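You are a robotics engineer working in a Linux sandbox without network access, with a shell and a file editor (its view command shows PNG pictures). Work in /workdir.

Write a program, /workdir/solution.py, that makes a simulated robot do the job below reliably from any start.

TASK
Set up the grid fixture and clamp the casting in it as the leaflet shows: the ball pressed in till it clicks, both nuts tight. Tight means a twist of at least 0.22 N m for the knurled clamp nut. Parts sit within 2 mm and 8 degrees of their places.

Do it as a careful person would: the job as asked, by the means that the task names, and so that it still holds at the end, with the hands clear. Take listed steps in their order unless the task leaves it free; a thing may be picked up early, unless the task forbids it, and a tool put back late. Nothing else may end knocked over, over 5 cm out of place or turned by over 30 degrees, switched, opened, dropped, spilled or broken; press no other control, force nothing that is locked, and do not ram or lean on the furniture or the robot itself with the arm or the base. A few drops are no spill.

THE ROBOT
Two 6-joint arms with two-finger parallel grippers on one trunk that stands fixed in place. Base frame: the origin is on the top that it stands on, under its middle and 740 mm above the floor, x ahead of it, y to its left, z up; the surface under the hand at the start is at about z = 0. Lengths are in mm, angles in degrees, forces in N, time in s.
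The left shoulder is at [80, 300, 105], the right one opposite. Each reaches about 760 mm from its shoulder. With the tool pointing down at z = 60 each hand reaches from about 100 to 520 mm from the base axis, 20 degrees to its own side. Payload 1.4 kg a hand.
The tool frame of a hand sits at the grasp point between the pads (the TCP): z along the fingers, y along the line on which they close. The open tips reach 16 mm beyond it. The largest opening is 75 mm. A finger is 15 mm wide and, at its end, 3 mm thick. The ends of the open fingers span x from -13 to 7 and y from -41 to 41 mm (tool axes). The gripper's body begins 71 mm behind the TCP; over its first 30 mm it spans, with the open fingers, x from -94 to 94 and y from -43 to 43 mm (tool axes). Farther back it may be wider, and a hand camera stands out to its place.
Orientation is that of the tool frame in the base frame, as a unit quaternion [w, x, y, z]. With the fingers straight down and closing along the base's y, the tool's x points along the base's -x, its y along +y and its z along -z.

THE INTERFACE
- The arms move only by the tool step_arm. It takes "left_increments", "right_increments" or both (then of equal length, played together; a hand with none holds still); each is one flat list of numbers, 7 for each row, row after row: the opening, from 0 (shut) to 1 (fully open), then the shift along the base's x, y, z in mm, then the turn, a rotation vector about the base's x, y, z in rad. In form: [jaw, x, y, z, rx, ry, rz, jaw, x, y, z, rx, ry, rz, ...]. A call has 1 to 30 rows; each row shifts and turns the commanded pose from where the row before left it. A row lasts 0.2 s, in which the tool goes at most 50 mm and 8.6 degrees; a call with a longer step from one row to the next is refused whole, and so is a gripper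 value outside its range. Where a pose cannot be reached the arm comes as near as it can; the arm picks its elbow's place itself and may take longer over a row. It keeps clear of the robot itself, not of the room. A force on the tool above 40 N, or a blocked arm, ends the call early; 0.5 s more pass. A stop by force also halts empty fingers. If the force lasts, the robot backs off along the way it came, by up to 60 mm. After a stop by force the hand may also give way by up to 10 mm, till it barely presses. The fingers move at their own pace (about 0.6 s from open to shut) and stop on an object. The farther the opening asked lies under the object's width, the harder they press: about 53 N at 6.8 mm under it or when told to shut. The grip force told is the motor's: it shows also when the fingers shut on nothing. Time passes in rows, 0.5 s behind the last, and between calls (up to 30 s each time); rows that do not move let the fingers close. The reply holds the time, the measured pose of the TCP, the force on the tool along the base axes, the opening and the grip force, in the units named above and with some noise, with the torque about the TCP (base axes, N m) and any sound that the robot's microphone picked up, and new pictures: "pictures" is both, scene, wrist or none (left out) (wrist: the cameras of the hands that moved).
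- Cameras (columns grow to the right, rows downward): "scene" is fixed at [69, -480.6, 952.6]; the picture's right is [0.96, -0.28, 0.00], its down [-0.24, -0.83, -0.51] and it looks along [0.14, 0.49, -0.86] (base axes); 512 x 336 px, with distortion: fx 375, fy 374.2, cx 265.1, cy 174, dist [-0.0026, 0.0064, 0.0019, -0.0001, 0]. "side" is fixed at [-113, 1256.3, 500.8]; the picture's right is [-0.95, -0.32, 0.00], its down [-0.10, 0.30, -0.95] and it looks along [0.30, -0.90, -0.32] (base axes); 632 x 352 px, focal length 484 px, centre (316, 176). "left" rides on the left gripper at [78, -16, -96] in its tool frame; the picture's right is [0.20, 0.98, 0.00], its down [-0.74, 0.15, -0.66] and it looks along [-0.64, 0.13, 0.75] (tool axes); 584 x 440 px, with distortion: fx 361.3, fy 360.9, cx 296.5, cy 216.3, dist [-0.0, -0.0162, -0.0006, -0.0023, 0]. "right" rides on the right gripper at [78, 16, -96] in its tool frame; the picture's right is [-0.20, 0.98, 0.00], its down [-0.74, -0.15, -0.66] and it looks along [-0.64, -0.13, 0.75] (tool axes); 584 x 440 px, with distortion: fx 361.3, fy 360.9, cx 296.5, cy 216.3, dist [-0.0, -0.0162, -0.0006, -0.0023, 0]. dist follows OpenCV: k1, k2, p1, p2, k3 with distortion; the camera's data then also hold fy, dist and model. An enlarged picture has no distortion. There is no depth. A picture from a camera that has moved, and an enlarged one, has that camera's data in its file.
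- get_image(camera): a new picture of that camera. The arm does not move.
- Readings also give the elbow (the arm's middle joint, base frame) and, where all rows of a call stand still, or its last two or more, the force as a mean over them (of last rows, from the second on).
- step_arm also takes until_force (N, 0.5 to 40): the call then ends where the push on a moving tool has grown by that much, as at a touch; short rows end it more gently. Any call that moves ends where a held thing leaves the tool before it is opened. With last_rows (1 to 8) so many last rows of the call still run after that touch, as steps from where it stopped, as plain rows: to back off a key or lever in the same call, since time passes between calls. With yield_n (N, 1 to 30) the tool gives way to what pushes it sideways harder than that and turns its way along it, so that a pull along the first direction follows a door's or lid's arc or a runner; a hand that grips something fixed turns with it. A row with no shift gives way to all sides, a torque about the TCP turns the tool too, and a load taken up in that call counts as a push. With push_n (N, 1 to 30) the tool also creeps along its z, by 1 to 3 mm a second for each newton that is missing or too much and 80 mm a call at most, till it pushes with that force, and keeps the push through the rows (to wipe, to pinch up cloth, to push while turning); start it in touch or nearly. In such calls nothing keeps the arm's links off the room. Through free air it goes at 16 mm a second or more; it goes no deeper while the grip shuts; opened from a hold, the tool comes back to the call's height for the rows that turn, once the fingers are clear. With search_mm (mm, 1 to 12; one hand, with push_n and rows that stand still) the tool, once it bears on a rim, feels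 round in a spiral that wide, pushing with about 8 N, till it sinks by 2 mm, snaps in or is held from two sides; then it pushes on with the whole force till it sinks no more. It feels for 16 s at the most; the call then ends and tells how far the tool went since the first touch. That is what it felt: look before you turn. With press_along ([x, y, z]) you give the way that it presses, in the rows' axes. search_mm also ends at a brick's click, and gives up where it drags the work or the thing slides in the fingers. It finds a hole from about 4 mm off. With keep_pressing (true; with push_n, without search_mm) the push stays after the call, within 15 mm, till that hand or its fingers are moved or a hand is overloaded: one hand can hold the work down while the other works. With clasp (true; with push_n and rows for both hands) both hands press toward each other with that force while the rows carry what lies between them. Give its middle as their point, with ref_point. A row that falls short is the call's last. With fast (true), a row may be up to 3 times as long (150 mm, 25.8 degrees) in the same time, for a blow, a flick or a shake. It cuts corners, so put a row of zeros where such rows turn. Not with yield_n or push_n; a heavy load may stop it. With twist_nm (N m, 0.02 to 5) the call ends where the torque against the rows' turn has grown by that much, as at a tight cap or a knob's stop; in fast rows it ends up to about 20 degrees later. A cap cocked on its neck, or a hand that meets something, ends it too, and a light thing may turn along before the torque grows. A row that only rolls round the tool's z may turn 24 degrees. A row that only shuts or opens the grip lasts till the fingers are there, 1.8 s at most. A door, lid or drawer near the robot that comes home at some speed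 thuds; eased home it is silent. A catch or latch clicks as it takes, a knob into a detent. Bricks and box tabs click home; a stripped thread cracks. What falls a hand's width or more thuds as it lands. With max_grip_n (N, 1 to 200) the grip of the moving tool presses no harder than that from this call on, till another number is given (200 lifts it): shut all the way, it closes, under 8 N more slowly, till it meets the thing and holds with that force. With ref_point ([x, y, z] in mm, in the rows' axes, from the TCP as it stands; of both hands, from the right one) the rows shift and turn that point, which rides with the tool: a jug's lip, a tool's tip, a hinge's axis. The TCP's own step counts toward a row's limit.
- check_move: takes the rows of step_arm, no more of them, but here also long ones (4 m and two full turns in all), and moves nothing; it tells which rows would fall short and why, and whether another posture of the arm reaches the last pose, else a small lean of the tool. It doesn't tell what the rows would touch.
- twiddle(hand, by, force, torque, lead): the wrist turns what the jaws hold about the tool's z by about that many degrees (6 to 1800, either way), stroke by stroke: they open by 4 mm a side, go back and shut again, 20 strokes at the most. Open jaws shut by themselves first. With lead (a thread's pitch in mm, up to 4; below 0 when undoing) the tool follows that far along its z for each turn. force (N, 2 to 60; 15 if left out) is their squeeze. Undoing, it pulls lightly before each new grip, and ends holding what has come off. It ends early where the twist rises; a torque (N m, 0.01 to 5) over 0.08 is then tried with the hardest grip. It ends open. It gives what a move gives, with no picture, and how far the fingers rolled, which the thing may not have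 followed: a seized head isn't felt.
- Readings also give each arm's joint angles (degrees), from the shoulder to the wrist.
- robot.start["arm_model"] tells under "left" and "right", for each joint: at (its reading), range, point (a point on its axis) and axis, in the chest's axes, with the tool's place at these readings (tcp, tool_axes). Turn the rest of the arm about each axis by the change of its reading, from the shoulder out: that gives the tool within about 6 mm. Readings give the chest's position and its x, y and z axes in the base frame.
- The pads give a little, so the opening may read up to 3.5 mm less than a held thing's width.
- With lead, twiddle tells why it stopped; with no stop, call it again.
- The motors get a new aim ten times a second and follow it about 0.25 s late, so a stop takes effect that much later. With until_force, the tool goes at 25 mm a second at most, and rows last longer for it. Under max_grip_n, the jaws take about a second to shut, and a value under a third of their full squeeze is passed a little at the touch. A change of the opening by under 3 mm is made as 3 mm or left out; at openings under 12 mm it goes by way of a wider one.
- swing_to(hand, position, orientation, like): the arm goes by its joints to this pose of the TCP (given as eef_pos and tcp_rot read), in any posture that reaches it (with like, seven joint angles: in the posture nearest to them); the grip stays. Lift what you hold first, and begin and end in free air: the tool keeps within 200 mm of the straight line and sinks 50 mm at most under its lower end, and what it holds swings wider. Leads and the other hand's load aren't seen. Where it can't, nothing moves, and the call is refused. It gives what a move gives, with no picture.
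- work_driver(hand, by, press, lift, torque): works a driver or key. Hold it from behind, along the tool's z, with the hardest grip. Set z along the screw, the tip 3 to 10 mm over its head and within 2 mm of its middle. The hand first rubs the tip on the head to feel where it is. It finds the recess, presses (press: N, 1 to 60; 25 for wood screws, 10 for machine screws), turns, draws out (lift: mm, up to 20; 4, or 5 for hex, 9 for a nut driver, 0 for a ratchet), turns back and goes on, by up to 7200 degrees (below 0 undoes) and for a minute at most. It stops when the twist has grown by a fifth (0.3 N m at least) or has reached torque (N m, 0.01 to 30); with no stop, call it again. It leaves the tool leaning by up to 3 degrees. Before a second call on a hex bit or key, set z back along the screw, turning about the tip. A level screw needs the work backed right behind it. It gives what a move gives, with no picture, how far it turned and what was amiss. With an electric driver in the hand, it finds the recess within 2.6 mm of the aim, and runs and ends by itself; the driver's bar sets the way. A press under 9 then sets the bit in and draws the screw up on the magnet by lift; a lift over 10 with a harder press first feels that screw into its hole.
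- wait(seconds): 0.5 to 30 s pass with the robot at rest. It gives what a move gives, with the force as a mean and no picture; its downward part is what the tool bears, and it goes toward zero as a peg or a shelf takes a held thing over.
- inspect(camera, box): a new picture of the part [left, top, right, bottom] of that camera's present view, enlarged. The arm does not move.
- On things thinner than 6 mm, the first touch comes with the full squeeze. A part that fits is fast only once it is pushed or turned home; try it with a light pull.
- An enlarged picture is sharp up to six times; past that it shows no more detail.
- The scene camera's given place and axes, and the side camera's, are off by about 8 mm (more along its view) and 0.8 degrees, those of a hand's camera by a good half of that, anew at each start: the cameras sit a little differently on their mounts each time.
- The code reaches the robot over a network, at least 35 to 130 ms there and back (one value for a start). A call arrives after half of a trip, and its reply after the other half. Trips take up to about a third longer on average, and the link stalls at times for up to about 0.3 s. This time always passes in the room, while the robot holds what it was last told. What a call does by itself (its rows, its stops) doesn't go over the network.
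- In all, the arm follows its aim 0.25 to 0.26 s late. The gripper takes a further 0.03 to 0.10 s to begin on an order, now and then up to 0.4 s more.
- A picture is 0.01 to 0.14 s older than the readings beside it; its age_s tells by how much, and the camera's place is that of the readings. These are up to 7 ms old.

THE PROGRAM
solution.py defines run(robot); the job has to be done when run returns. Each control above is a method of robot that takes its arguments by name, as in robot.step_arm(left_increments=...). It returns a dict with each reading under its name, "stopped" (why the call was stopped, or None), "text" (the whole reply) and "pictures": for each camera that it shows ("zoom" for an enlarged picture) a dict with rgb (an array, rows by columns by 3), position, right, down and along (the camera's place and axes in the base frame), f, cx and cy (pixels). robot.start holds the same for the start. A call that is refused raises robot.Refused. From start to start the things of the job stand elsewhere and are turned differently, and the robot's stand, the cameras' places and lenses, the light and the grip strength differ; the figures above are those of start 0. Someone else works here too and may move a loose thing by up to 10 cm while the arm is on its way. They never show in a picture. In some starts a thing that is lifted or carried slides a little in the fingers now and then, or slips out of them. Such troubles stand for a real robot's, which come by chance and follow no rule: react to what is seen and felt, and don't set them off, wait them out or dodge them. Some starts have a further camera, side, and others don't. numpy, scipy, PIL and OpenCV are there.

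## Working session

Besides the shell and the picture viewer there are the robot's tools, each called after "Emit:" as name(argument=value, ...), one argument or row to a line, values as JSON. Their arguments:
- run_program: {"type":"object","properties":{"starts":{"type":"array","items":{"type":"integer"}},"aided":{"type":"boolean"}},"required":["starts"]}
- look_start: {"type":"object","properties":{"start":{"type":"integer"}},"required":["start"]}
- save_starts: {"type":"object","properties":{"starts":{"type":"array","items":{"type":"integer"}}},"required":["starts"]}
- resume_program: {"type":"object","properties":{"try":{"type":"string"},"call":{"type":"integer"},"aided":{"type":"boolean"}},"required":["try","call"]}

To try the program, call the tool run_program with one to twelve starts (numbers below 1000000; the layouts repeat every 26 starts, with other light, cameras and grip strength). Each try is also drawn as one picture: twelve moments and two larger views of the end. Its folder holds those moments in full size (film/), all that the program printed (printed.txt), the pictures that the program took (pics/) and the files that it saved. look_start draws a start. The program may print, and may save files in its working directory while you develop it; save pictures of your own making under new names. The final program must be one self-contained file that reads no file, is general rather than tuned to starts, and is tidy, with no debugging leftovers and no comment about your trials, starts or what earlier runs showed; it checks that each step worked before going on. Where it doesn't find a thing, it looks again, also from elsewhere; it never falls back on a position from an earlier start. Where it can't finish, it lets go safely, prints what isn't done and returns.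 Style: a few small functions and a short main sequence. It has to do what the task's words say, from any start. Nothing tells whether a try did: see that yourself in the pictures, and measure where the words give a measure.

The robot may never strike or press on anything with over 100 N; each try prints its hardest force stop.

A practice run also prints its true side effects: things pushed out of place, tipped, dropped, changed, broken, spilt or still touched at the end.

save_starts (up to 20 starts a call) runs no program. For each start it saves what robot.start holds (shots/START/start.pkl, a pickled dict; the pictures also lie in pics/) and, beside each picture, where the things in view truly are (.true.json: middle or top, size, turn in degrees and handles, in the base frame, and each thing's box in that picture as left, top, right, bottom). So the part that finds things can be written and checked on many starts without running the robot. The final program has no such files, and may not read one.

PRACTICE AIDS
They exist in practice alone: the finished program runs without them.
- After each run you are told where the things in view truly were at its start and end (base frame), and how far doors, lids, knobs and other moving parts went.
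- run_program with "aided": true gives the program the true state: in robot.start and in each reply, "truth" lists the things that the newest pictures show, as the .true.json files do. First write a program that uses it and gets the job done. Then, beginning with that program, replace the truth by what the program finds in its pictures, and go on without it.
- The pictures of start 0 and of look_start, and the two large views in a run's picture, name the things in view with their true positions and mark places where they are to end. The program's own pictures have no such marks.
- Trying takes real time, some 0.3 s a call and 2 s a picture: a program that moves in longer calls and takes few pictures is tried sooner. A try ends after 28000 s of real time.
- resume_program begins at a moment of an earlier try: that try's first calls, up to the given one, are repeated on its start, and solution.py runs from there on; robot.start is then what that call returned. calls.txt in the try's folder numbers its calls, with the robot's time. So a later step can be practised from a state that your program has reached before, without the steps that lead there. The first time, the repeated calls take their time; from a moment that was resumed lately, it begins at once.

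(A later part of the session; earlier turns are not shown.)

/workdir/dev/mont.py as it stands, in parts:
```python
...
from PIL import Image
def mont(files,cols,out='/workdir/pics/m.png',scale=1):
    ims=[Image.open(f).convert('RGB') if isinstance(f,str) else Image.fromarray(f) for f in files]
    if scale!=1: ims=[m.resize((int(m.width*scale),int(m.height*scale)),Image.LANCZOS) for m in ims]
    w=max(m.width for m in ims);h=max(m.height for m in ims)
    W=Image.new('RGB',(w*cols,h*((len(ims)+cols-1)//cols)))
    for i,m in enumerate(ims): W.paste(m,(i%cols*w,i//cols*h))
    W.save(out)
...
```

```bash
cd /workdir && cat dev/src/85_carry.py dev/src/90_job.py
```

```text
# ---------------------------------------------------------------- measuring at close range

SURE = 0.55  # the least support of a part that is truly seen in its place


def spun_like(kind, pose, other):
    """The same pose; that of a round part is spun about its axis to lie nearest to the other."""
    between = inv(pose) @ other
    return pose @ turn(2, kind.round * np.arctan2(between[1, 0] - between[0, 1], between[0, 0] + between[1, 1]))


def sight_loose(cell, arm, part):
    """Measures a loose part from the hand that hovers over it."""
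    kind, expected = part.kind, part.pose
    cell.parts.remove(part)
    cell.take_stock(arm.look())
    twin = cell.twin(part)
    if twin and twin.kind is kind and not twin.seated:
        cell.parts.remove(twin)
        part.pose = twin.pose
    picture = arm.close_up(part)
    picture.screens += cell.floors[1:] + cell.hulls()
    guesses = [shift(x, y, 0) @ part.pose for x, y in itertools.product((0, -6, 6), repeat=2)]
    if kind.round:
        pixels = np.vstack([picture.project(part.body), blobs(picture, kind.paint, [])])
        for pixel in pixels[norm(pixels - pixels[0], axis=1) < 17 * picture.scale(part.body)]:
            guesses += postures(kind, picture, pixel, cell.level(part.body))
    seen = best_fit(picture, kind, guesses, 4)
    note("loose", kind.name, round(twin.support if twin else 0, 2), round(seen.support, 2), tw(spun_like(kind, seen.pose, expected), expected))
    if seen.support < 0.3:
        raise Trouble(f"the {kind.name} is no longer where it was")
    part.pose, part.support = spun_like(kind, seen.pose, expected), max(seen.support, 0.6)
    cell.parts.append(part)


def sight_plate(cell, arm):
    """The plate's pose as this hand sees it, which takes out what is left of the arm's errors."""
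    picture = arm.look()
    picture.screens += [solid.moved(picture.tool) for solid in arm.load] + cell.hulls()
    fit = fit_pose(picture, PLATE, cell.plate, [3] * 3 + [0.5 * DEG] * 3, 5)
    note("  plate", round(fit.support, 2), fit.count, tw(fit.pose, cell.plate))
    return fit.pose if fit.support > 0.5 and fit.count > 30 else cell.plate


def sight_held(arm):
    """Measures how the part sits in the fingers, where it may have slid."""
    kind = arm.part.kind
    if not arm.grips():
        raise Trouble(f"the {kind.name} has slipped out")
    picture = arm.close_up(Part(kind, arm.tool @ arm.held))
    best, pads = Fit(picture.tool @ arm.held, 0.2), picture.tool @ shift(11 * Z)
    for drop, swing, shape in itertools.product((0, 5, 10), (0, -12, 12), (kind.shape, kind.shape.bare())):
        guess = raised(pads @ turn(1, swing * DEG) @ shift(-11 * Z) @ arm.held, -drop)
        fit = fit_pose(picture, shape, guess, [2, 1, 2, DEG, 4 * DEG, DEG], 3, picture.tool)
        if fit.support - 0.08 * bool(drop or swing) > best.support:
            best = fit
    note("  held", round(best.support, 2), best.count, tw(inv(picture.tool) @ best.pose, arm.held))
    arm.held = inv(picture.tool) @ best.pose


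def sight_seated(cell, arm, part):
    """Measures a part at its place; gives that place as the hand sees it, and the part's offset from it."""
    plate, picture = sight_plate(cell, arm), arm.close_up(part)
    to_local, place = plate @ inv(cell.plate), plate @ part.place
    picture.screens += [solid.moved(plate) for solid in PLATE.solids]
    picture.screens += [solid.moved(to_local) for solid in cell.hulls(part)]
    shape, slack = part.kind.shape.bare(), [1, 1, 2, DEG, DEG, STILL if part.kind.round else 2 * DEG]
    fits = [fit_pose(picture, shape, guess, slack) for guess in (to_local @ part.pose, *raised(place, [0, 5, 13]))]
    fit = max(fits, key=lambda fit: fit.support + 0.05 * (fit is fits[0]))
    if fit.support < SURE and part.kind.round:
        perched = fit_pose(picture, shape, raised(place, 5), [4, 4, 4, 0.2, 0.2, STILL], 8)
        fit = perched if perched.support > 0.7 else fit
    part.pose, part.support = inv(to_local) @ fit.pose if fit.support > SURE else part.pose, fit.support
    note("  seated", part.kind.name, round(fit.support, 2), fit.count, tw(inv(place) @ fit.pose, np.eye(4)), np.array([f.support for f in fits]))
    return place, (inv(place) @ fit.pose)[:3, 3]


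def sits_well(part, offset):
    level = part.pose[2, 2] > np.cos(5 * DEG)
    return part.support > SURE and level and norm(offset[:2]) < 2.5 and offset[2] < (5 if part.kind is BALL else 2.5)


def confirm(cell, part, arm=None):
    """Makes sure, from several sides if need be, that a part sits in its place; if not, it counts as loose."""
    for _ in range(3):
        if not arm and (picture := cell.look_at(part.body)):
            arm = cell.arms[picture.side < 0]
        if arm and sits_well(part, sight_seated(cell, arm, part)[1]):
            part.done = part.kind not in (BALL, NUT)
            return
        arm = None
    part.place = None
    if part.support < SURE and part.kind.round:  # a flat part may be perched askew, and is measured when gripped
        cell.parts.remove(part)
    raise Trouble(f"the {part.kind.name} did not sit in its place")


# ---------------------------------------------------------------- carrying

def roomy_opening(cell, leg, tool):
    """The opening that shares the room between the part and its neighbours; None if there is none."""
    q = leg.arm.joints_at(tool[None])
    gap = elbow_room(cell, leg.arm, leg.part, leg.part.pose, q, leg.opening)[0] if joint_room(q)[0] > 0 else -np.inf
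    return leg.opening + np.clip(gap - 2, -2, 2 if cell.cramped(leg.arm, tool) else 10) if gap > -3.5 else None


def take(cell, leg):
    """Picks the part up; False if it turns out to lie otherwise than planned."""
    arm, part, planned = leg.arm, leg.part, leg.part.pose
    arm.opening, cell.busy_at = leg.opening if cell.cramped(arm, planned @ leg.grip) else OPEN, part.body
    cell.hover(arm, planned @ leg.grip)
    sight_loose(cell, arm, part)
    tool, moved = part.pose @ leg.grip, difference(part.pose, planned)
    opening = roomy_opening(cell, leg, tool)
    if not opening or norm(moved[:3]) > 12 or norm(moved[3:]) > 12 * DEG or not cell.admits(arm, tool, leg.opening):
        return False
    arm.opening = opening
    arm.slide(tool, HOVER, 0, shake=1.1)
    if 3 < abs(miss := difference(arm.tool, tool)[2]) < 10:
        note("  miss", miss)
        arm.glide([raised(tool, -0.7 * miss)], 1.1)
    note("  at grip", round(opening), tw(arm.tool, tool), arm.read("wrist_force"))
    arm.set_jaws(0)
    cell.parts.remove(part)
    if not arm.grips(part.kind.span(leg.grip)):
        raise arm.snag(f"the fingers missed the {part.kind.name}")
    held = inv(arm.tool) @ tool @ inv(leg.release)
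    arm.part, arm.held = part, shift(-(held @ leg.release)[:3, 3] * Y) @ held
    arm.play(arm.joints_at(arm.over(tool, np.linspace(0, HOVER, 5)[1:])))
    if part.kind is CASTING:
        arm.settle(arm.over(tool, HOVER), 5)  # makes up for the arm's sag under the weight
    return True


def line_up(cell, leg, height):
    """The tool pose that brings the part onto its target, measured from this height over it."""
    arm = leg.arm
    arm.settle(arm.over(leg.target @ leg.release, height))
    sight_held(arm)
    target = leg.target if leg.place is None else sight_plate(cell, arm) @ leg.place
    pose = spun_like(leg.part.kind, target, leg.target @ leg.release @ arm.held)
    return pose @ inv(arm.held)


def peck(arm, tool, entry):
    """Lowers the held part onto its place with a light push; if it sinks, takes it home and says so."""
    heights, push = (np.interp(range(19), [4, 10, 18], values) for values in ([4, -2, -6], [0, 0.5, 2.8]))
    heights = np.maximum(entry + heights, -2)
    arm.glide(raised(tool, heights), 1.1, 4, push, arm.held[:3, 3])
    note("  down", tw(arm.tool, tool), arm.read("wrist_force"))
    if difference(arm.tool, tool)[2] > max(entry - 2, 4):
        return False
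    push = np.interp(range(14), [0, 9, 13], [2.8, 2, 0])
    arm.glide(raised(tool, np.interp(range(14), [0, 8], [heights[-1], -2])), 1.0, 1, push, arm.held[:3, 3])
    note("  home", tw(arm.tool, tool), arm.read("wrist_force"))
    kind, miss = arm.part.kind, difference(arm.tool, tool)
    home = miss[2] < (6.5 if kind in PEGS else 1.65 if kind is NUT else 3.5) and norm(miss[:2]) < 5
    if home and kind is STRAP:  # it may hang on the thread just short of its seat
        push = np.interp(range(14), [0, 5, 9, 13], [0, 10, 10, 0])
        arm.glide(raised(tool, [-2] * 14), 1.0, 1, push, arm.held[:3, 3])
        note("  pushed", tw(arm.tool, tool), arm.read("wrist_force"))
    return home


def insert(cell, leg):
    """Pecks at the place and round it till the part is home, measuring anew now and then."""
    arm, entry = leg.arm, leg.part.kind.entry
    for counts in ([0, 1, 2, 3], [0, 4, 5, 6], [0, 7, 8, 9, 10], [0, 11, 12, 13, 14, 15]):
        tool = line_up(cell, leg, entry + 20)
        arm.settle(raised(tool, entry + 4), 0.7)
        note("  over", tw(arm.tool, raised(tool, entry + 4)))
        if any(peck(arm, shift(0.9 * np.sqrt(n) * turn(2, 2.4 * n)[:3, 0]) @ tool, entry) for n in counts):
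            return
        arm.slide(tool, entry - 6, entry + 15, tail=1)
    raise arm.snag(f"the {leg.part.kind.name} did not go into its place")


def book(cell, leg):
    """Notes that the part has left the hand and should now be at its target."""
    leg.part.pose, leg.part.place, cell.busy_at = leg.target, leg.place, leg.arm.tool[:3, 3]
    cell.parts.append(leg.part)
    leg.arm.part = None


def put(cell, leg):
    """Takes the held part to its target and lets go of it there."""
    arm, part, tool = leg.arm, leg.part, leg.target @ leg.release
    if leg.place is None:
        cell.go(arm, arm.joints_at(arm.over(tool, HOVER)))
        tool = line_up(cell, leg, 25)
        arm.slide(tool, 25, -2)
    else:
        cell.go(arm, arm.joints_at(raised(tool, part.kind.entry + 25)))
        insert(cell, leg)
    book(cell, leg)
    arm.let_go(roomy_opening(cell, leg, tool) or leg.opening)


def carry(cell, leg):
    """Makes one leg of a part's way; a part that can't be delivered is put back."""
    if take(cell, leg):
        origin = leg.part.pose @ leg.grip @ inv(leg.release)
        try:
            put(cell, leg)
        except Trouble:
            if leg.arm.part and leg.arm.grips():
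                leg.arm.rise()
                put(cell, replace(leg, target=origin, place=None))
            elif leg.arm.part and norm((leg.arm.tool - leg.target)[:2, 3]) < 25:
                book(cell, leg)
            raise
        if leg.part.seated:
            confirm(cell, leg.part, leg.arm)


# ---------------------------------------------------------------- pressing and screwing

SEAT, TIGHT, THREAD = -6.7, 0.37, 1.25  # the nut's last offset, the twist as read, and the pitch


def press_home(cell, ball):
    """Presses on top of the ball, with the fingertips a little apart, till it clicks."""
    costs = grip_costs(cell, ball, raised(ball.pose, 30), grip_tables(BALL)[0])
    costs += 60 * np.abs(TILTS)[:, None] + CHANCE.random(costs.shape)
    side, tilt, spin = np.unravel_index(costs.argmin(), costs.shape)
    touch = shift(26 * Z) @ turn(2, SPINS[spin]) @ turn(1, TILTS[tilt]) @ DOWN @ shift(-23.4 * Z)
    arm = cell.arms[side]
    arm.opening = OPEN
    cell.hover(arm, ball.pose @ touch, 20)
    tool = sight_seated(cell, arm, ball)[0] @ touch
    arm.opening = 6
    arm.settle(raised(tool, 5), 0.7)
    for push in np.arange(0, 40, 2.5):
        arm.glide(raised(tool, [-2, -2]), 0.6, 2, push, 15 * Z)
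        note("  press", push, tw(arm.tool, tool), arm.read("wrist_force"), arm.read("grip_width"))
        if arm.clicked or arm.read("wrist_force")[2] > 32 or norm(difference(arm.tool, tool)[:3]) > 6:
            break
    arm.slide(tool, -5, HOVER, tail=2)
    ball.done = any(arm.clicked for arm in cell.arms)
    if not ball.done:
        confirm(cell, ball, arm)
        raise Trouble("the ball did not click")


def best_stroke(cell, nut):
    """The arm and the grips, five degrees apart, of a long clockwise stroke round the nut."""
    spins, offers = DEG * np.arange(720, -1, -5), []
    for arm, tilt in itertools.product(cell.arms, DEG * np.arange(-30, 31, 5)):
        grips = grip_pose(NUT, np.full(len(spins), tilt), spins)
        q, above = (arm.joints_at(raised(cell.plate @ nut.place @ grips, z)) for z in (SEAT, HOVER))
        free = np.minimum(joint_room(q), joint_room(above)) > 5 * DEG
        free[free] = arm.gaps(q[free], cell.obstacles(arm, nut), NUT.width + 20) > 3
        for first, end in np.flatnonzero(np.diff(np.r_[0, free, 0])).reshape(-1, 2):
            spare, merit = max(0, end - first - 40) // 2, min(end - first, 40) - 0.5 * abs(tilt) / DEG
            offers.append((merit + CHANCE.random(), arm, grips[first + spare:end - spare]))
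    if not offers:
        raise Trouble("no hand can turn the nut")
    return max(offers, key=lambda offer: offer[0])[1:]


def firm_stroke(arm, tools, last_twist):
    """Turns on in steps that shorten as the twist grows; gives the last step and the greatest twist."""
    step, twists = 0, [min(last_twist, 0.2)]
    while step < len(tools) - 1 and twists[-1] < TIGHT:
        ahead = tools[step + 1:step + (4 if max(twists[-3:]) < 0.13 else 2)]
        arm.play(arm.joints_at(np.array([*ahead, ahead[-1], ahead[-1]])))
        step += len(ahead)
        twists.append(arm.read("wrist_torque")[2])
        note("    firm", step, twists[-1], tw(arm.tool, tools[step]), arm.read("grip_width"))
        if norm(difference(arm.tool, tools[step])[:3]) > 4 or not arm.grips(NUT.width):
            break
    return step, max(twists)


def tighten(cell, nut):
    """Runs a nut down its stud, stroke by stroke, till it is seen low and has twice been felt firm."""
    arm, grips = best_stroke(cell, nut)
    note("stroke", arm.name, len(grips), np.round(np.arccos(-grips[0, 2, 2]) / DEG))
    arm.opening, twist, firm = NUT.width + 20, 0.0, 0
    cell.hover(arm, nut.pose @ grips[0])
    place, offset = sight_seated(cell, arm, nut)
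    arm.slide(raised(place, offset[2]) @ grips[0], HOVER, 0, shake=1.1)
    for turns in np.arange(0, 12, len(grips) / 72):
        tools = raised(place, offset[2]) @ grips
        if turns > 3 and offset[2] > -0.5:
            nut.place = None
            raise Trouble("the nut did not take the thread")
        arm.set_jaws(0)
        if not arm.grips(NUT.width) or not sits_well(nut, offset):
            raise Trouble("the nut is not where it should be")
        if offset[2] - SEAT > 0.8 + THREAD * len(grips) / 72:
            step, twist = len(tools) - 1, 0.0
            arm.glide(raised(tools, -2), 0.6, 1)
        else:
            step, twist = firm_stroke(arm, tools, twist)
        arm.set_jaws(NUT.width + 20)
        arm.glide(tools[step::-1], 0.7, 6)
        arm.aim = arm.joints
        place, offset = sight_seated(cell, arm, nut)
        firm += int(twist >= TIGHT) + int(twist >= 0.3)
        if firm >= 3 and offset[2] - SEAT < min(0.27 * firm, 1.8):
            nut.done = True
            return arm.rise()
    raise Trouble("the nut did not come tight")


# ---------------------------------------------------------------- the job

def recover(cell):
    """After a trouble, takes the busy hand clear and looks again at what it was working on."""
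    for arm in cell.arms:
        if arm.part:
            cell.busy_at = arm.tool[:3, 3]
        if arm.part or arm.gaps(arm.joints[None], cell.floors + cell.hulls()).min() < 25:
            with suppress(Trouble):
                arm.let_go(arm.read("grip_width") + 10)
    for part in cell.unfinished():
        with suppress(Trouble):
            confirm(cell, part)


def advance(cell, kind, whim):
    """Does the next thing that the parts of this kind need."""
    unfinished = cell.unfinished()
    if unfinished:
        (press_home if kind is BALL else tighten)(cell, unfinished[0])
    else:
        cell.search(kind)
        carry(cell, choose_leg(cell, kind, whim))


def fit_all(cell, kind):
    """Fits every part of a kind; after each trouble the grips are varied more."""
    troubles = []
    for _ in range(30):
        if len(troubles) < 10 and not cell.finished(kind):
            try:
                advance(cell, kind, 3 * len(troubles))
            except Trouble as trouble:
                note("TROUBLE", trouble)
                troubles.append(trouble)
                recover(cell)
    if not cell.finished(kind):
        raise troubles[-1] if troubles else Trouble(f"the {kind.name} did not reach its place")


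def run(robot):
    cell = Cell(robot)
    try:
        cell.survey()
        for kind in KINDS:
            fit_all(cell, kind)
        print("The fixture is set up and the casting is clamped.")
    except Trouble as trouble:
        print(f"Stopped: {trouble}. Not done:", ", ".join(kind.name for kind in KINDS if not cell.finished(kind)))
    for arm in cell.arms:
        with suppress(Trouble):
            cell.park(arm)
```

```bash
cd /workdir && awk '$2>1080 && $2<1420' runs/058_start137/calls.txt | awk '{printf "%s:%s:%s  ", $1,$2,$4}' | fold -w 200; echo; ls runs/058_start137/pics | grep png | tr '\n' ' ' | fold -w 200; cat dev/pv.py; cat dev/build.py
```

```text
491:1081.4:check_move  492:1085.2:step_arm  493:1086.4:step_arm  494:1086.5:get_image  495:1087.1:check_move  496:1090.2:step_arm  497:1090.3:check_move  498:1096.1:step_arm  499:1097.4:step_arm  500:
1097.5:get_image  501:1099.2:check_move  502:1101.3:step_arm  503:1102.5:step_arm  504:1102.6:get_image  505:1103.2:check_move  506:1109.8:step_arm  507:1111.9:step_arm  508:1112.0:check_move  509:111
8.7:step_arm  510:1121.3:step_arm  511:1122.5:step_arm  512:1122.7:get_image  513:1124.5:check_move  514:1131.2:step_arm  515:1132.5:step_arm  516:1133.7:step_arm  517:1133.8:get_image  518:1134.3:che
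ck_move  519:1137.2:step_arm  520:1137.3:check_move  521:1140.2:step_arm  522:1141.4:step_arm  523:1141.5:get_image  524:1142.2:check_move  525:1148.9:step_arm  526:1150.3:step_arm  527:1151.5:step_ar
m  528:1151.7:get_image  529:1152.2:check_move  530:1158.9:step_arm  531:1163.1:step_arm  532:1164.3:step_arm  533:1164.5:get_image  534:1165.1:check_move  535:1166.8:step_arm  536:1168.0:step_arm  53
7:1168.2:get_image  538:1168.8:check_move  539:1172.5:step_arm  540:1173.7:step_arm  541:1173.8:get_image  542:1174.6:check_move  543:1176.0:step_arm  544:1177.3:step_arm  545:1177.4:get_image  546:11
78.1:check_move  547:1179.2:step_arm  548:1180.4:step_arm  549:1180.5:get_image  550:1181.3:check_move  551:1183.3:step_arm  552:1184.6:step_arm  553:1184.7:get_image  554:1185.5:check_move  555:1187.
5:step_arm  556:1188.7:step_arm  557:1188.8:get_image  558:1189.6:check_move  559:1195.2:step_arm  560:1195.4:check_move  561:1200.6:step_arm  562:1201.8:step_arm  563:1202.0:get_image  564:1203.6:che
ck_move  565:1207.0:step_arm  566:1208.2:step_arm  567:1208.4:get_image  568:1209.3:check_move  569:1213.5:step_arm  570:1213.7:check_move  571:1220.3:step_arm  572:1221.8:step_arm  573:1223.0:step_ar
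m  574:1223.1:get_image  575:1223.7:check_move  576:1225.3:step_arm  577:1226.6:step_arm  578:1226.7:get_image  579:1227.3:check_move  580:1231.3:step_arm  581:1232.5:step_arm  582:1232.7:get_image  5
83:1233.3:check_move  584:1237.0:step_arm  585:1237.1:check_move  586:1239.9:step_arm  587:1241.2:step_arm  588:1241.3:get_image  589:1241.8:check_move  590:1247.6:step_arm  591:1248.9:step_arm  592:1
249.0:get_image  593:1250.6:check_move  594:1257.2:step_arm  595:1259.0:step_arm  596:1259.2:check_move  597:1265.4:step_arm  598:1266.7:step_arm  599:1266.8:get_image  600:1267.3:check_move  601:1273
.6:step_arm  602:1273.7:check_move  603:1280.2:step_arm  604:1281.4:step_arm  605:1281.5:get_image  606:1284.2:check_move  607:1290.7:step_arm  608:1290.8:check_move  609:1293.3:step_arm  610:1294.5:s
tep_arm  611:1294.6:get_image  612:1295.3:check_move  613:1297.7:step_arm  614:1297.8:check_move  615:1301.1:step_arm  616:1302.3:step_arm  617:1302.4:get_image  618:1303.0:check_move  619:1306.2:step
_arm  620:1306.4:check_move  621:1313.0:step_arm  622:1315.4:step_arm  623:1316.7:step_arm  624:1316.8:get_image  625:1317.3:check_move  626:1324.0:step_arm  627:1326.4:step_arm  628:1326.5:check_move
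  629:1333.2:step_arm  630:1335.8:step_arm  631:1337.0:step_arm  632:1337.2:get_image  633:1338.8:check_move  634:1345.5:step_arm  635:1347.9:step_arm  636:1348.0:check_move  637:1351.3:step_arm  638:
1352.5:step_arm  639:1352.6:get_image  640:1353.2:check_move  641:1356.0:step_arm  642:1357.3:step_arm  643:1357.4:get_image  644:1357.9:check_move  645:1362.2:step_arm  646:1362.3:check_move  647:136
5.6:step_arm  648:1366.8:step_arm  649:1366.9:get_image  650:1367.7:check_move  651:1374.2:step_arm  652:1379.0:step_arm  653:1379.1:get_image  654:1379.5:inspect  655:1381.0:check_move  656:1387.1:st
ep_arm  657:1387.2:check_move  658:1391.0:step_arm  659:1392.3:step_arm  660:1392.4:get_image  661:1394.3:check_move  662:1395.4:step_arm  663:1396.6:step_arm  664:1396.7:get_image  665:1398.8:check_m
ove  666:1399.8:step_arm  667:1401.0:step_arm  668:1401.1:get_image  669:1403.4:check_move  670:1405.0:step_arm  671:1406.2:step_arm  672:1406.4:get_image  673:1407.2:check_move  674:1409.3:step_arm  
675:1410.5:step_arm  676:1410.6:get_image  677:1412.5:check_move  678:1417.4:step_arm  679:1417.5:check_move  
000_left.png 000_right.png 000_scene.png 000_side.png 008_right.png 012_right.png 019_right.png 024_right.png 029_right.png 034_right.png 038_right.png 046_left.png 051_left.png 059_left.png 066_left.
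png 073_left.png 078_left.png 083_left.png 088_left.png 097_right.png 1002_left.png 1008_right.png 1014_left.png 1015_zoom.png 1019_left.png 1023_left.png 1027_left.png 1031_left.png 1035_left.png 103
9_left.png 1043_left.png 1050_right.png 1055_right.png 1059_right.png 105_left.png 1063_right.png 1067_right.png 1073_left.png 1077_left.png 1081_left.png 1085_left.png 1091_right.png 1095_right.png 1
101_left.png 1105_left.png 1109_left.png 1113_left.png 1117_left.png 1124_right.png 1128_right.png 1132_right.png 1136_right.png 1142_left.png 1146_left.png 114_right.png 1150_left.png 1155_left.png 1
163_right.png 1167_right.png 1172_right.png 1179_left.png 1184_left.png 1190_right.png 1194_right.png 1198_right.png 1202_right.png 1206_right.png 1210_right.png 1214_right.png 1218_right.png 1224_lef
t.png 1228_left.png 122_left.png 1232_left.png 1238_right.png 1244_left.png 1250_right.png 1254_right.png 1259_right.png 1263_right.png 1267_right.png 1273_left.png 1280_right.png 1287_left.png 1293_r
ight.png 1297_right.png 129_right.png 1302_right.png 134_right.png 141_left.png 145_left.png 152_right.png 160_left.png 168_right.png 176_left.png 184_right.png 188_right.png 195_left.png 196_zoom.png
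 205_zoom.png 206_left.png 216_left.png 217_zoom.png 221_left.png 222_zoom.png 231_zoom.png 232_left.png 242_left.png 243_zoom.png 253_right.png 254_zoom.png 262_zoom.png 263_right.png 269_right.png 2
70_zoom.png 275_right.png 276_zoom.png 283_zoom.png 284_right.png 293_right.png 294_zoom.png 301_right.png 302_zoom.png 312_zoom.png 313_right.png 322_right.png 323_zoom.png 330_left.png 331_zoom.png 
338_zoom.png 339_left.png 346_left.png 347_zoom.png 355_right.png 356_zoom.png 366_zoom.png 367_right.png 376_right.png 377_zoom.png 385_right.png 386_zoom.png 393_zoom.png 401_right.png 402_zoom.png 
413_zoom.png 414_right.png 420_right.png 421_zoom.png 427_right.png 428_zoom.png 441_right.png 442_zoom.png 452_zoom.png 453_right.png 468_zoom.png 469_right.png 476_right.png 477_right.png 478_zoom.p
ng 482_right.png 483_right.png 484_zoom.png 488_right.png 489_right.png 490_zoom.png 497_left.png 498_zoom.png 502_left.png 506_left.png 510_left.png 514_left.png 518_left.png 522_left.png 526_left.pn
g 530_left.png 536_right.png 543_left.png 547_left.png 553_right.png 557_right.png 565_left.png 570_left.png 577_right.png 582_right.png 587_right.png 591_right.png 595_right.png 599_right.png 603_rig
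ht.png 607_right.png 611_right.png 618_left.png 622_left.png 629_right.png 633_right.png 637_right.png 643_left.png 647_left.png 655_right.png 661_left.png 667_right.png 673_left.png 680_right.png 689
_left.png 696_right.png 700_right.png 706_left.png 710_left.png 711_zoom.png 717_right.png 721_right.png 725_right.png 730_right.png 734_right.png 740_left.png 744_left.png 748_left.png 752_left.png 7
58_right.png 764_left.png 772_right.png 779_left.png 785_right.png 789_right.png 793_right.png 797_right.png 803_left.png 809_right.png 815_left.png 822_right.png 826_right.png 830_right.png 834_right
.png 838_right.png 842_right.png 848_left.png 854_right.png 858_right.png 864_left.png 870_right.png 874_right.png 881_left.png 885_left.png 891_right.png 897_left.png 901_left.png 908_right.png 912_r
ight.png 916_right.png 920_right.png 924_right.png 928_right.png 932_right.png 939_left.png 943_left.png 947_left.png 953_right.png 957_right.png 963_left.png 970_right.png 974_right.png 978_right.png
 985_left.png 992_right.png 996_right.png """pv.py RUN n1 n2 ...: shows the pictures of these calls (or the nearest later ones)"""
from lib import *
L=load(sys.argv[1]);ims=[]
for n in map(int,sys.argv[2:]):
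    while not L[n][2].get('pictures'): n+=1
    for c,p in dec(L[n][2])['pictures'].items():
        im=gam(p['rgb']).copy();cv2.putText(im,f'{n} {c}',(5,25),0,.8,(255,0,0),2);ims.append(im)
mont(ims,3)
import sys,glob,re,os
d=os.path.dirname(os.path.abspath(__file__))
s=''.join(open(f).read() for f in sorted(glob.glob(d+'/src/*.py')))
if sys.argv[1:]==['final']:
    s=re.sub(r'(?m)^ *note\(.*\n','',s).rstrip()+'\n'
else:
    for f in sys.argv[1:]:
        if ':' not in f: s+='\n'+open(f).read()
    s+=open(d+'/rec.py').read()
    for f in sys.argv[1:]:
        if ':' in f: s=s.replace('RESUME=None',f"RESUME=('/workdir/runs/{f.split(':')[0]}/log.pkl',{f.split(':')[1]})")
compile(s,'s','exec');open(d+'/../solution.py','w').write(s)
```

```bash
cd /workdir && cat dev/lib.py | head -60; cat dev/rec.py; cat dev/src/80_plan.py; cat > dev/mp.py <<'E'
"""mp.py RUN name...: montage of saved pictures"""
import sys,cv2,numpy as np
ims=[]
for n in sys.argv[2:]:
    im=cv2.imread(f'/workdir/runs/{sys.argv[1]}/pics/{n}.png');im=cv2.resize(im,(584,440))
    im=np.uint8(255*(im/255.)**0.7);cv2.putText(im,n,(5,25),0,.8,(0,0,255),2);ims.append(im)
while len(ims)%3: ims.append(0*ims[0])
cv2.imwrite('/workdir/pics/m.png',np.vstack([np.hstack(ims[i:i+3]) for i in range(0,len(ims),3)]))
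E
python3 dev/mp.py 058_start137 442_zoom 452_zoom 453_right 468_zoom 469_right 476_right 478_zoom 484_zoom 490_zoom 498_zoom 502_left 711_zoom; sed -n 395,480p runs/058_start137/calls.txt | awk '{printf "%s:%s:%s  ", $1,$2,$4}' | fold -w 200
```

```text
import glob,os,pickle,sys
_d=os.path.dirname(os.path.abspath(__file__))
for _f in sorted(glob.glob(_d+'/'+os.environ.get('SRC','src')+'/*.py')):
    exec(compile(open(_f).read(),_f,'exec'))
from mont import mont
np.set_printoptions(precision=2,suppress=True,linewidth=170)
def draw(pic,shape,pose,im=None,s=1,col=(255,0,255)):
    if im is None: im=cv2.resize(np.clip(255*(pic.rgb/255)**.75,0,255).astype(np.uint8),None,fx=s,fy=s,interpolation=cv2.INTER_CUBIC)
    b=inv(pose)
    P,_,_,pa=shape.edge_points(apply(b,pic.eye),[x.moved(b) for x in pic.screens],max(.5,4/s/pic.scale(pose[:3,3])))
    for u,p in zip((pic.project(apply(pose,P))+.5)*s-.5,pa):
        if np.abs(u).max()<5000: cv2.circle(im,(int(round(u[0])),int(round(u[1]))),1 if s>1 else 0,(0,255,255) if p=='steel' else col,-1)
    return im
def crop(im,u,r):
    return cv2.getRectSubPix(im,(2*r,2*r),(float(round(u[0]))+.5,float(round(u[1]))+.5))
def note(*a): print(*a)
def tw(a,b): return difference(a,b)*[1,1,1,1/DEG,1/DEG,1/DEG]
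def load(run):
    out=[]
    with open(glob.glob(f'/workdir/runs/{run}/log.pkl' if 'start' in run else f'/workdir/runs/{run}*/log.pkl')[0],'rb') as f:
        while True:
            try: out.append(pickle.load(f))
            except EOFError: return out
def dec(r):
    return {**r,'pictures':{c:{**p,'rgb':cv2.imdecode(p['rgb'],1)} for c,p in r.get('pictures',{}).items()}}
def gam(m,g=.75): return np.clip(255*(np.clip(m,0,255)/255)**g,0,255).astype(np.uint8)

# ---- development recorder
import pickle as _pk, time as _tm, traceback as _tb
np.set_printoptions(precision=2,suppress=True,linewidth=200)
RESUME=None
def _dec(r): return {**r,'pictures':{c:{**p,'rgb':cv2.imdecode(p['rgb'],1)} for c,p in r.get('pictures',{}).items()}}
class Rec:
    def __init__(s,robot):
        s._r=robot;s.old=[]
        if RESUME:
            f=open(RESUME[0],'rb');s.old=[_pk.load(f) for _ in range(RESUME[1]+1)];robot.start=_dec(s.old[0][2])
        s.Refused=robot.Refused;s.start=robot.start;s.f=open('log.pkl','wb');s.n=0;s.txt=open('notes.txt','w');s.put('start',{},robot.start)
    def put(s,name,k,r):
        r=dict(r);r['pictures']={c:{**p,'rgb':cv2.imencode('.png',p['rgb'],[cv2.IMWRITE_PNG_COMPRESSION,1])[1]} for c,p in (r.get('pictures') or {}).items()}
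        _pk.dump((name,k,r),s.f);s.f.flush();s.last=r
    def __getattr__(s,name):
        def f(**k):
            s.n+=1
            try:
                if s.n<len(s.old):
                    assert s.old[s.n][0]==name,(s.n,name,s.old[s.n][0])
                    if 'refused' in s.old[s.n][2]: raise s.Refused(s.old[s.n][2]['refused'])
                    r=_dec(s.old[s.n][2])
                else: r=getattr(s._r,name)(**k)
            except s.Refused as e:
                s.put(name,k,{'refused':str(e)});note('REFUSED',name,e);raise
            s.put(name,k,r)
            x=[l for l in r['text'].split('\n') if not l.startswith(('left_','right_','time','chest','left joints','right joints'))]
            if name not in('inspect','get_image') and (x or r.get('stopped')): note('  >',name,r.get('stopped'),x)
            return r
        return f
REC=None
def note(*a):
    if REC is None: print(*a);return
    print(f"[{REC.n} {REC.last.get('time_s',0):.0f}]",*a,file=REC.txt,flush=True)
def tw(a,b): return difference(a,b)*[1,1,1,1/DEG,1/DEG,1/DEG]
_run=run
def run(robot):
    global REC
    REC=Rec(robot);t=_tm.time();c=_tm.process_time()
    try: _run(REC)
    except Exception: note(_tb.format_exc());print(_tb.format_exc()[-600:])
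    print('calls',REC.n,'real',round(_tm.time()-t),'cpu',round(_tm.process_time()-c))
# ---------------------------------------------------------------- choosing grips

TILTS, SPINS = DEG * np.arange(-175, 185, 5), DEG * np.arange(0, 360, 10)


def grip_pose(kind, tilt, spin):
    """The tool in the part's frame. A tilt turns it about the line on which the fingers close."""
    bend = np.sin(2 * np.abs(tilt))[..., None]
    return (shift(kind.grip + 2 * bend * Z) @ turn(2, spin) @ turn(1, tilt) @ DOWN
            @ shift((-11 - 1.5 * np.abs(bend)) * Z))


def grip_tables(kind):
    """The usual grips, by tilt and spin, and those for tight spots: near a strap's ends, or on a lying part's."""
    usual = grip_pose(kind, *np.meshgrid(TILTS, SPINS, indexing="ij"))
    if kind is STRAP:
        return usual, np.vstack([shift(x, 0, 0) @ usual for x in (28, -22)])
    endwise = shift(np.mean(kind.ends) * Z) @ turn(2, SPINS) @ turn(0, DEG * np.array([[90], [-90]]))
    return usual, endwise @ shift(2, 0, -11.5)


def elbow_room(cell, arm, part, pose, q, opening):
    """The gaps of a hand that is open round the part at this pose; it may all but touch what the part rests on."""
    under = [floor for floor in cell.floors if floor.top == cell.level(pose[:3, 3])]
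    beside = [solid for solid in cell.obstacles(arm, part) if solid not in under]
    under += [CASTING.hull[0].moved(pose)] * (part.kind is CASTING)
    return np.minimum(arm.gaps(q, beside, opening, []), 3 * arm.gaps(q, under, opening, []) + 6)


def snag_costs(arm, tools):
    """The cost of poses that are like those at which something went wrong."""
    return sum(np.maximum(24 - 36 * norm(tools[:, :3, :3] - snag[:3, :3], axis=(1, 2)), 0)
               * (norm(tools[:, :2, 3] - snag[:2, 3], axis=1) < 40) for snag in arm.snags)


def grip_costs(cell, part, pose, grips, entry=None):
    """How awkward these grips, all of one span, are for each arm with the part at this pose; inf if they can't be.

    With an entry, the part has to come straight down from above that height.
    """
    tools, opening = pose @ grips.reshape(-1, 4, 4), part.kind.opening(grips[0, 0])
    upright = (tools[:, 2, 2] < -0.5) & (np.abs(tools[:, 2, 1]) < 0.36)
    costs = np.full((2, len(tools)), np.inf)
    for arm, row in zip(cell.arms, costs):
        lift, hover = (raised, entry + 25) if entry else (arm.over, HOVER)
        q, above = (arm.joints_at(lift(tools[upright], z)) for z in (0, hover))
        room = np.minimum(joint_room(q), joint_room(above)) / DEG
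        index, q, above, room = (values[room > 2] for values in (np.flatnonzero(upright), q, above, room))
        gaps = elbow_room(cell, arm, part, pose, q, opening)
        to_robot = np.minimum(arm.gaps(q, STANDS, opening, []), arm.gaps(above, STANDS, opening + 10, []))
        strained = joint_room(arm.joints_at(raised(tools[index], hover + SAG))) < 2 * DEG
        row[index] = np.where(gaps > -3, 80 / np.clip(gaps, 0.5, 16) - 40 * np.minimum(gaps, 0)
                              + 3 * np.maximum(20 - to_robot, 0) + 40 / np.minimum(room, 12)
                              + 12 * (1 + tools[index, 2, 2]) + 40 * np.abs(tools[index, 2, 1])
                              + 0.5 * np.abs(q[:, 5]) + 80 * (part.kind is CASTING) * strained
                              + np.maximum(42 - above[:, 2] / DEG, 0) + snag_costs(arm, tools[index]), np.inf)
    return costs.reshape(2, *grips.shape[:2])


def spin_costs(kind):
    """The cost of gripping with one spin and putting down with another.

    A round part needs no certain spin. A strap that is gripped askew turns into line with the fingers.
    """
    skew = np.abs(wrapped(SPINS[:, None] - SPINS))
    if kind is STRAP:
        return np.where((skew < 35 * DEG) & (np.abs(np.sin(SPINS)) < 0.01), 50 * skew, np.inf)
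    return np.where(kind.round | (skew < DEG), 0, np.inf)


def stopovers(cell, part):
    """Free poses on the bench or the plate where the part can be put down for a new grip."""
    kind, poses = part.kind, []
    spots = [(x, y, -TOP) for x in range(-240, 241, 60) for y in (-150, -215)]
    for x, y, z in spots + [(x, y, 0) for x in (-105, -45, 15) for y in (-45, 45)]:
        for lying, rest in enumerate(kind.rests[:2]):
            turns = [0] if kind.round and not lying else np.arange(8) * np.pi / 4
            poses += [cell.plate @ shift(x, y, z) @ turn(2, angle) @ rest for angle in turns if lying or z < 0]
    poses = np.array(poses)
    return poses[gaps_between(kind.hull, raised(poses, 8), cell.obstacles(cell.arms[0], part)) > 7]


@dataclass
class Leg:
    """One carry: which arm grips which part how, and where it puts it."""
    cost: float
    arm: Arm
    part: Part
    grip: np.ndarray     # the tool in the part's frame, before the fingers shut
    release: np.ndarray  # the tool in the target's frame
    target: np.ndarray
    place: np.ndarray    # the target in the plate's frame; None for a stopover

    @property
    def opening(self):
        return self.part.kind.opening(self.grip)


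def plan_legs(cell, part, place, stops, whim):
    """For each way to grip the part, the first carry of the best way to the place with up to so many stopovers."""
    kind, spins, (usual, rare) = part.kind, spin_costs(part.kind), grip_tables(part.kind)
    grips = np.vstack([usual, rare])
    targets = [cell.plate @ place, *(stopovers(cell, part) if stops else [])]
    costs = np.array([np.hstack([grip_costs(cell, part, pose, usual, entry),
                                 grip_costs(cell, part, pose, rare, entry) + 12])
                      for pose, entry in itertools.zip_longest([part.pose, *targets], [None, kind.entry])])
    costs += whim * CHANCE.random(costs.shape)
    taking, costs = costs[0], costs[1:]
    onward = np.r_[0, np.full(len(targets) - 1, np.inf)]
    for _ in range(stops):
        putting = (costs + onward[:, None, None, None]).min(0)
        onward[1:] = (costs[1:] + (putting[:, :, None] + spins).min(-1)).min((1, 2, 3))
        onward[1:] += [10 + 15 * (cell.level(pose[:3, 3]) > 0) for pose in targets[1:]]
    putting = costs + onward[:, None, None, None]
    total = taking[..., None] + spins + putting.min(0)[:, :, None]
    for side, tilt, first in np.argwhere(total.min(-1) < np.inf):
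        last = total[side, tilt, first].argmin()
        stop = putting[:, side, tilt, last].argmin()
        yield Leg(total[side, tilt, first, last], cell.arms[side], part, grips[tilt, first], grips[tilt, last],
                  targets[stop], None if stop else place)


def cheapest(cell, legs, limit=np.inf):
    """The cheapest of the legs that the robot admits, or None."""
    return next((leg for leg in sorted(legs, key=lambda leg: leg.cost) if leg.cost < limit
                 and cell.admits(leg.arm, leg.part.pose @ leg.grip, leg.opening)
                 and cell.admits(leg.arm, leg.target @ leg.release, leg.opening)), None)


def choose_leg(cell, kind, whim):
    """The best next carry for any loose part of this kind; whim varies the choice."""
    loose = cell.loose(kind)
    if not loose:
        raise Trouble(f"no loose {kind.name} is to be seen")
    loose = [part for part in loose if cell.level(part.body) == TOP] or loose
    for stops, limit in ((0, 70 + 2 * whim), (2, np.inf)):
        pairs = itertools.product(loose, cell.free_places(kind))
        if leg := cheapest(cell, [leg for pair in pairs for leg in plan_legs(cell, *pair, stops, whim)], limit):
            note("leg", kind.name, np.round(leg.cost), leg.arm.name, "from", leg.part.body, round(leg.part.pose[2, 2]), "tilt", round(np.arccos(-(leg.part.pose @ leg.grip)[2, 2]) / DEG), "to", leg.target[:3, 3], round(leg.target[2, 2]), "tilt", round(np.arccos(-(leg.target @ leg.release)[2, 2]) / DEG), "span", kind.span(leg.grip))
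            return leg
    cell.busy_at = loose[0].body
    cell.parts.remove(loose[0])
    raise Trouble(f"the {kind.name} can't be gripped where it lies")


395:904.5:step_arm  396:905.9:step_arm  397:910.8:step_arm  398:915.8:step_arm  399:916.0:check_move  400:919.4:step_arm  401:924.2:step_arm  402:924.4:inspect  403:925.0:get_image  404:930.1:step_arm
  405:935.0:step_arm  406:939.8:step_arm  407:945.3:step_arm  408:949.1:step_arm  409:954.7:step_arm  410:958.6:step_arm  411:964.2:step_arm  412:968.0:step_arm  413:973.8:step_arm  414:977.6:step_arm
  415:979.9:step_arm  416:984.7:step_arm  417:984.8:inspect  418:985.5:get_image  419:988.0:step_arm  420:989.6:step_arm  421:992.7:step_arm  422:992.9:check_move  423:995.5:step_arm  424:996.7:step_a
rm  425:996.9:get_image  426:997.0:get_image  427:997.2:inspect  428:997.7:check_move  429:998.7:step_arm  430:999.9:step_arm  431:1000.1:get_image  432:1000.2:get_image  433:1000.4:inspect  434:1000.
9:check_move  435:1001.9:step_arm  436:1003.2:step_arm  437:1003.3:get_image  438:1003.4:get_image  439:1003.6:inspect  440:1004.5:check_move  441:1008.7:step_arm  442:1008.9:check_move  443:1014.9:st
ep_arm  444:1019.7:step_arm  445:1019.9:get_image  446:1020.3:inspect  447:1021.8:check_move  448:1024.0:step_arm  449:1025.3:step_arm  450:1025.4:get_image  451:1026.7:check_move  452:1027.7:step_arm
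  453:1028.9:step_arm  454:1029.0:get_image  455:1030.2:check_move  456:1031.2:step_arm  457:1032.4:step_arm  458:1032.5:get_image  459:1033.7:check_move  460:1035.3:step_arm  461:1036.6:step_arm  462
:1036.7:get_image  463:1038.8:check_move  464:1041.3:step_arm  465:1042.5:step_arm  466:1042.6:get_image  467:1043.5:check_move  468:1045.6:step_arm  469:1046.8:step_arm  470:1046.9:get_image  471:104
7.5:check_move  472:1051.0:step_arm  473:1052.2:step_arm  474:1052.3:get_image  475:1053.2:check_move  476:1056.1:step_arm  477:1057.3:step_arm  478:1057.4:get_image  479:1058.0:check_move  480:1063.8
:step_arm  
```

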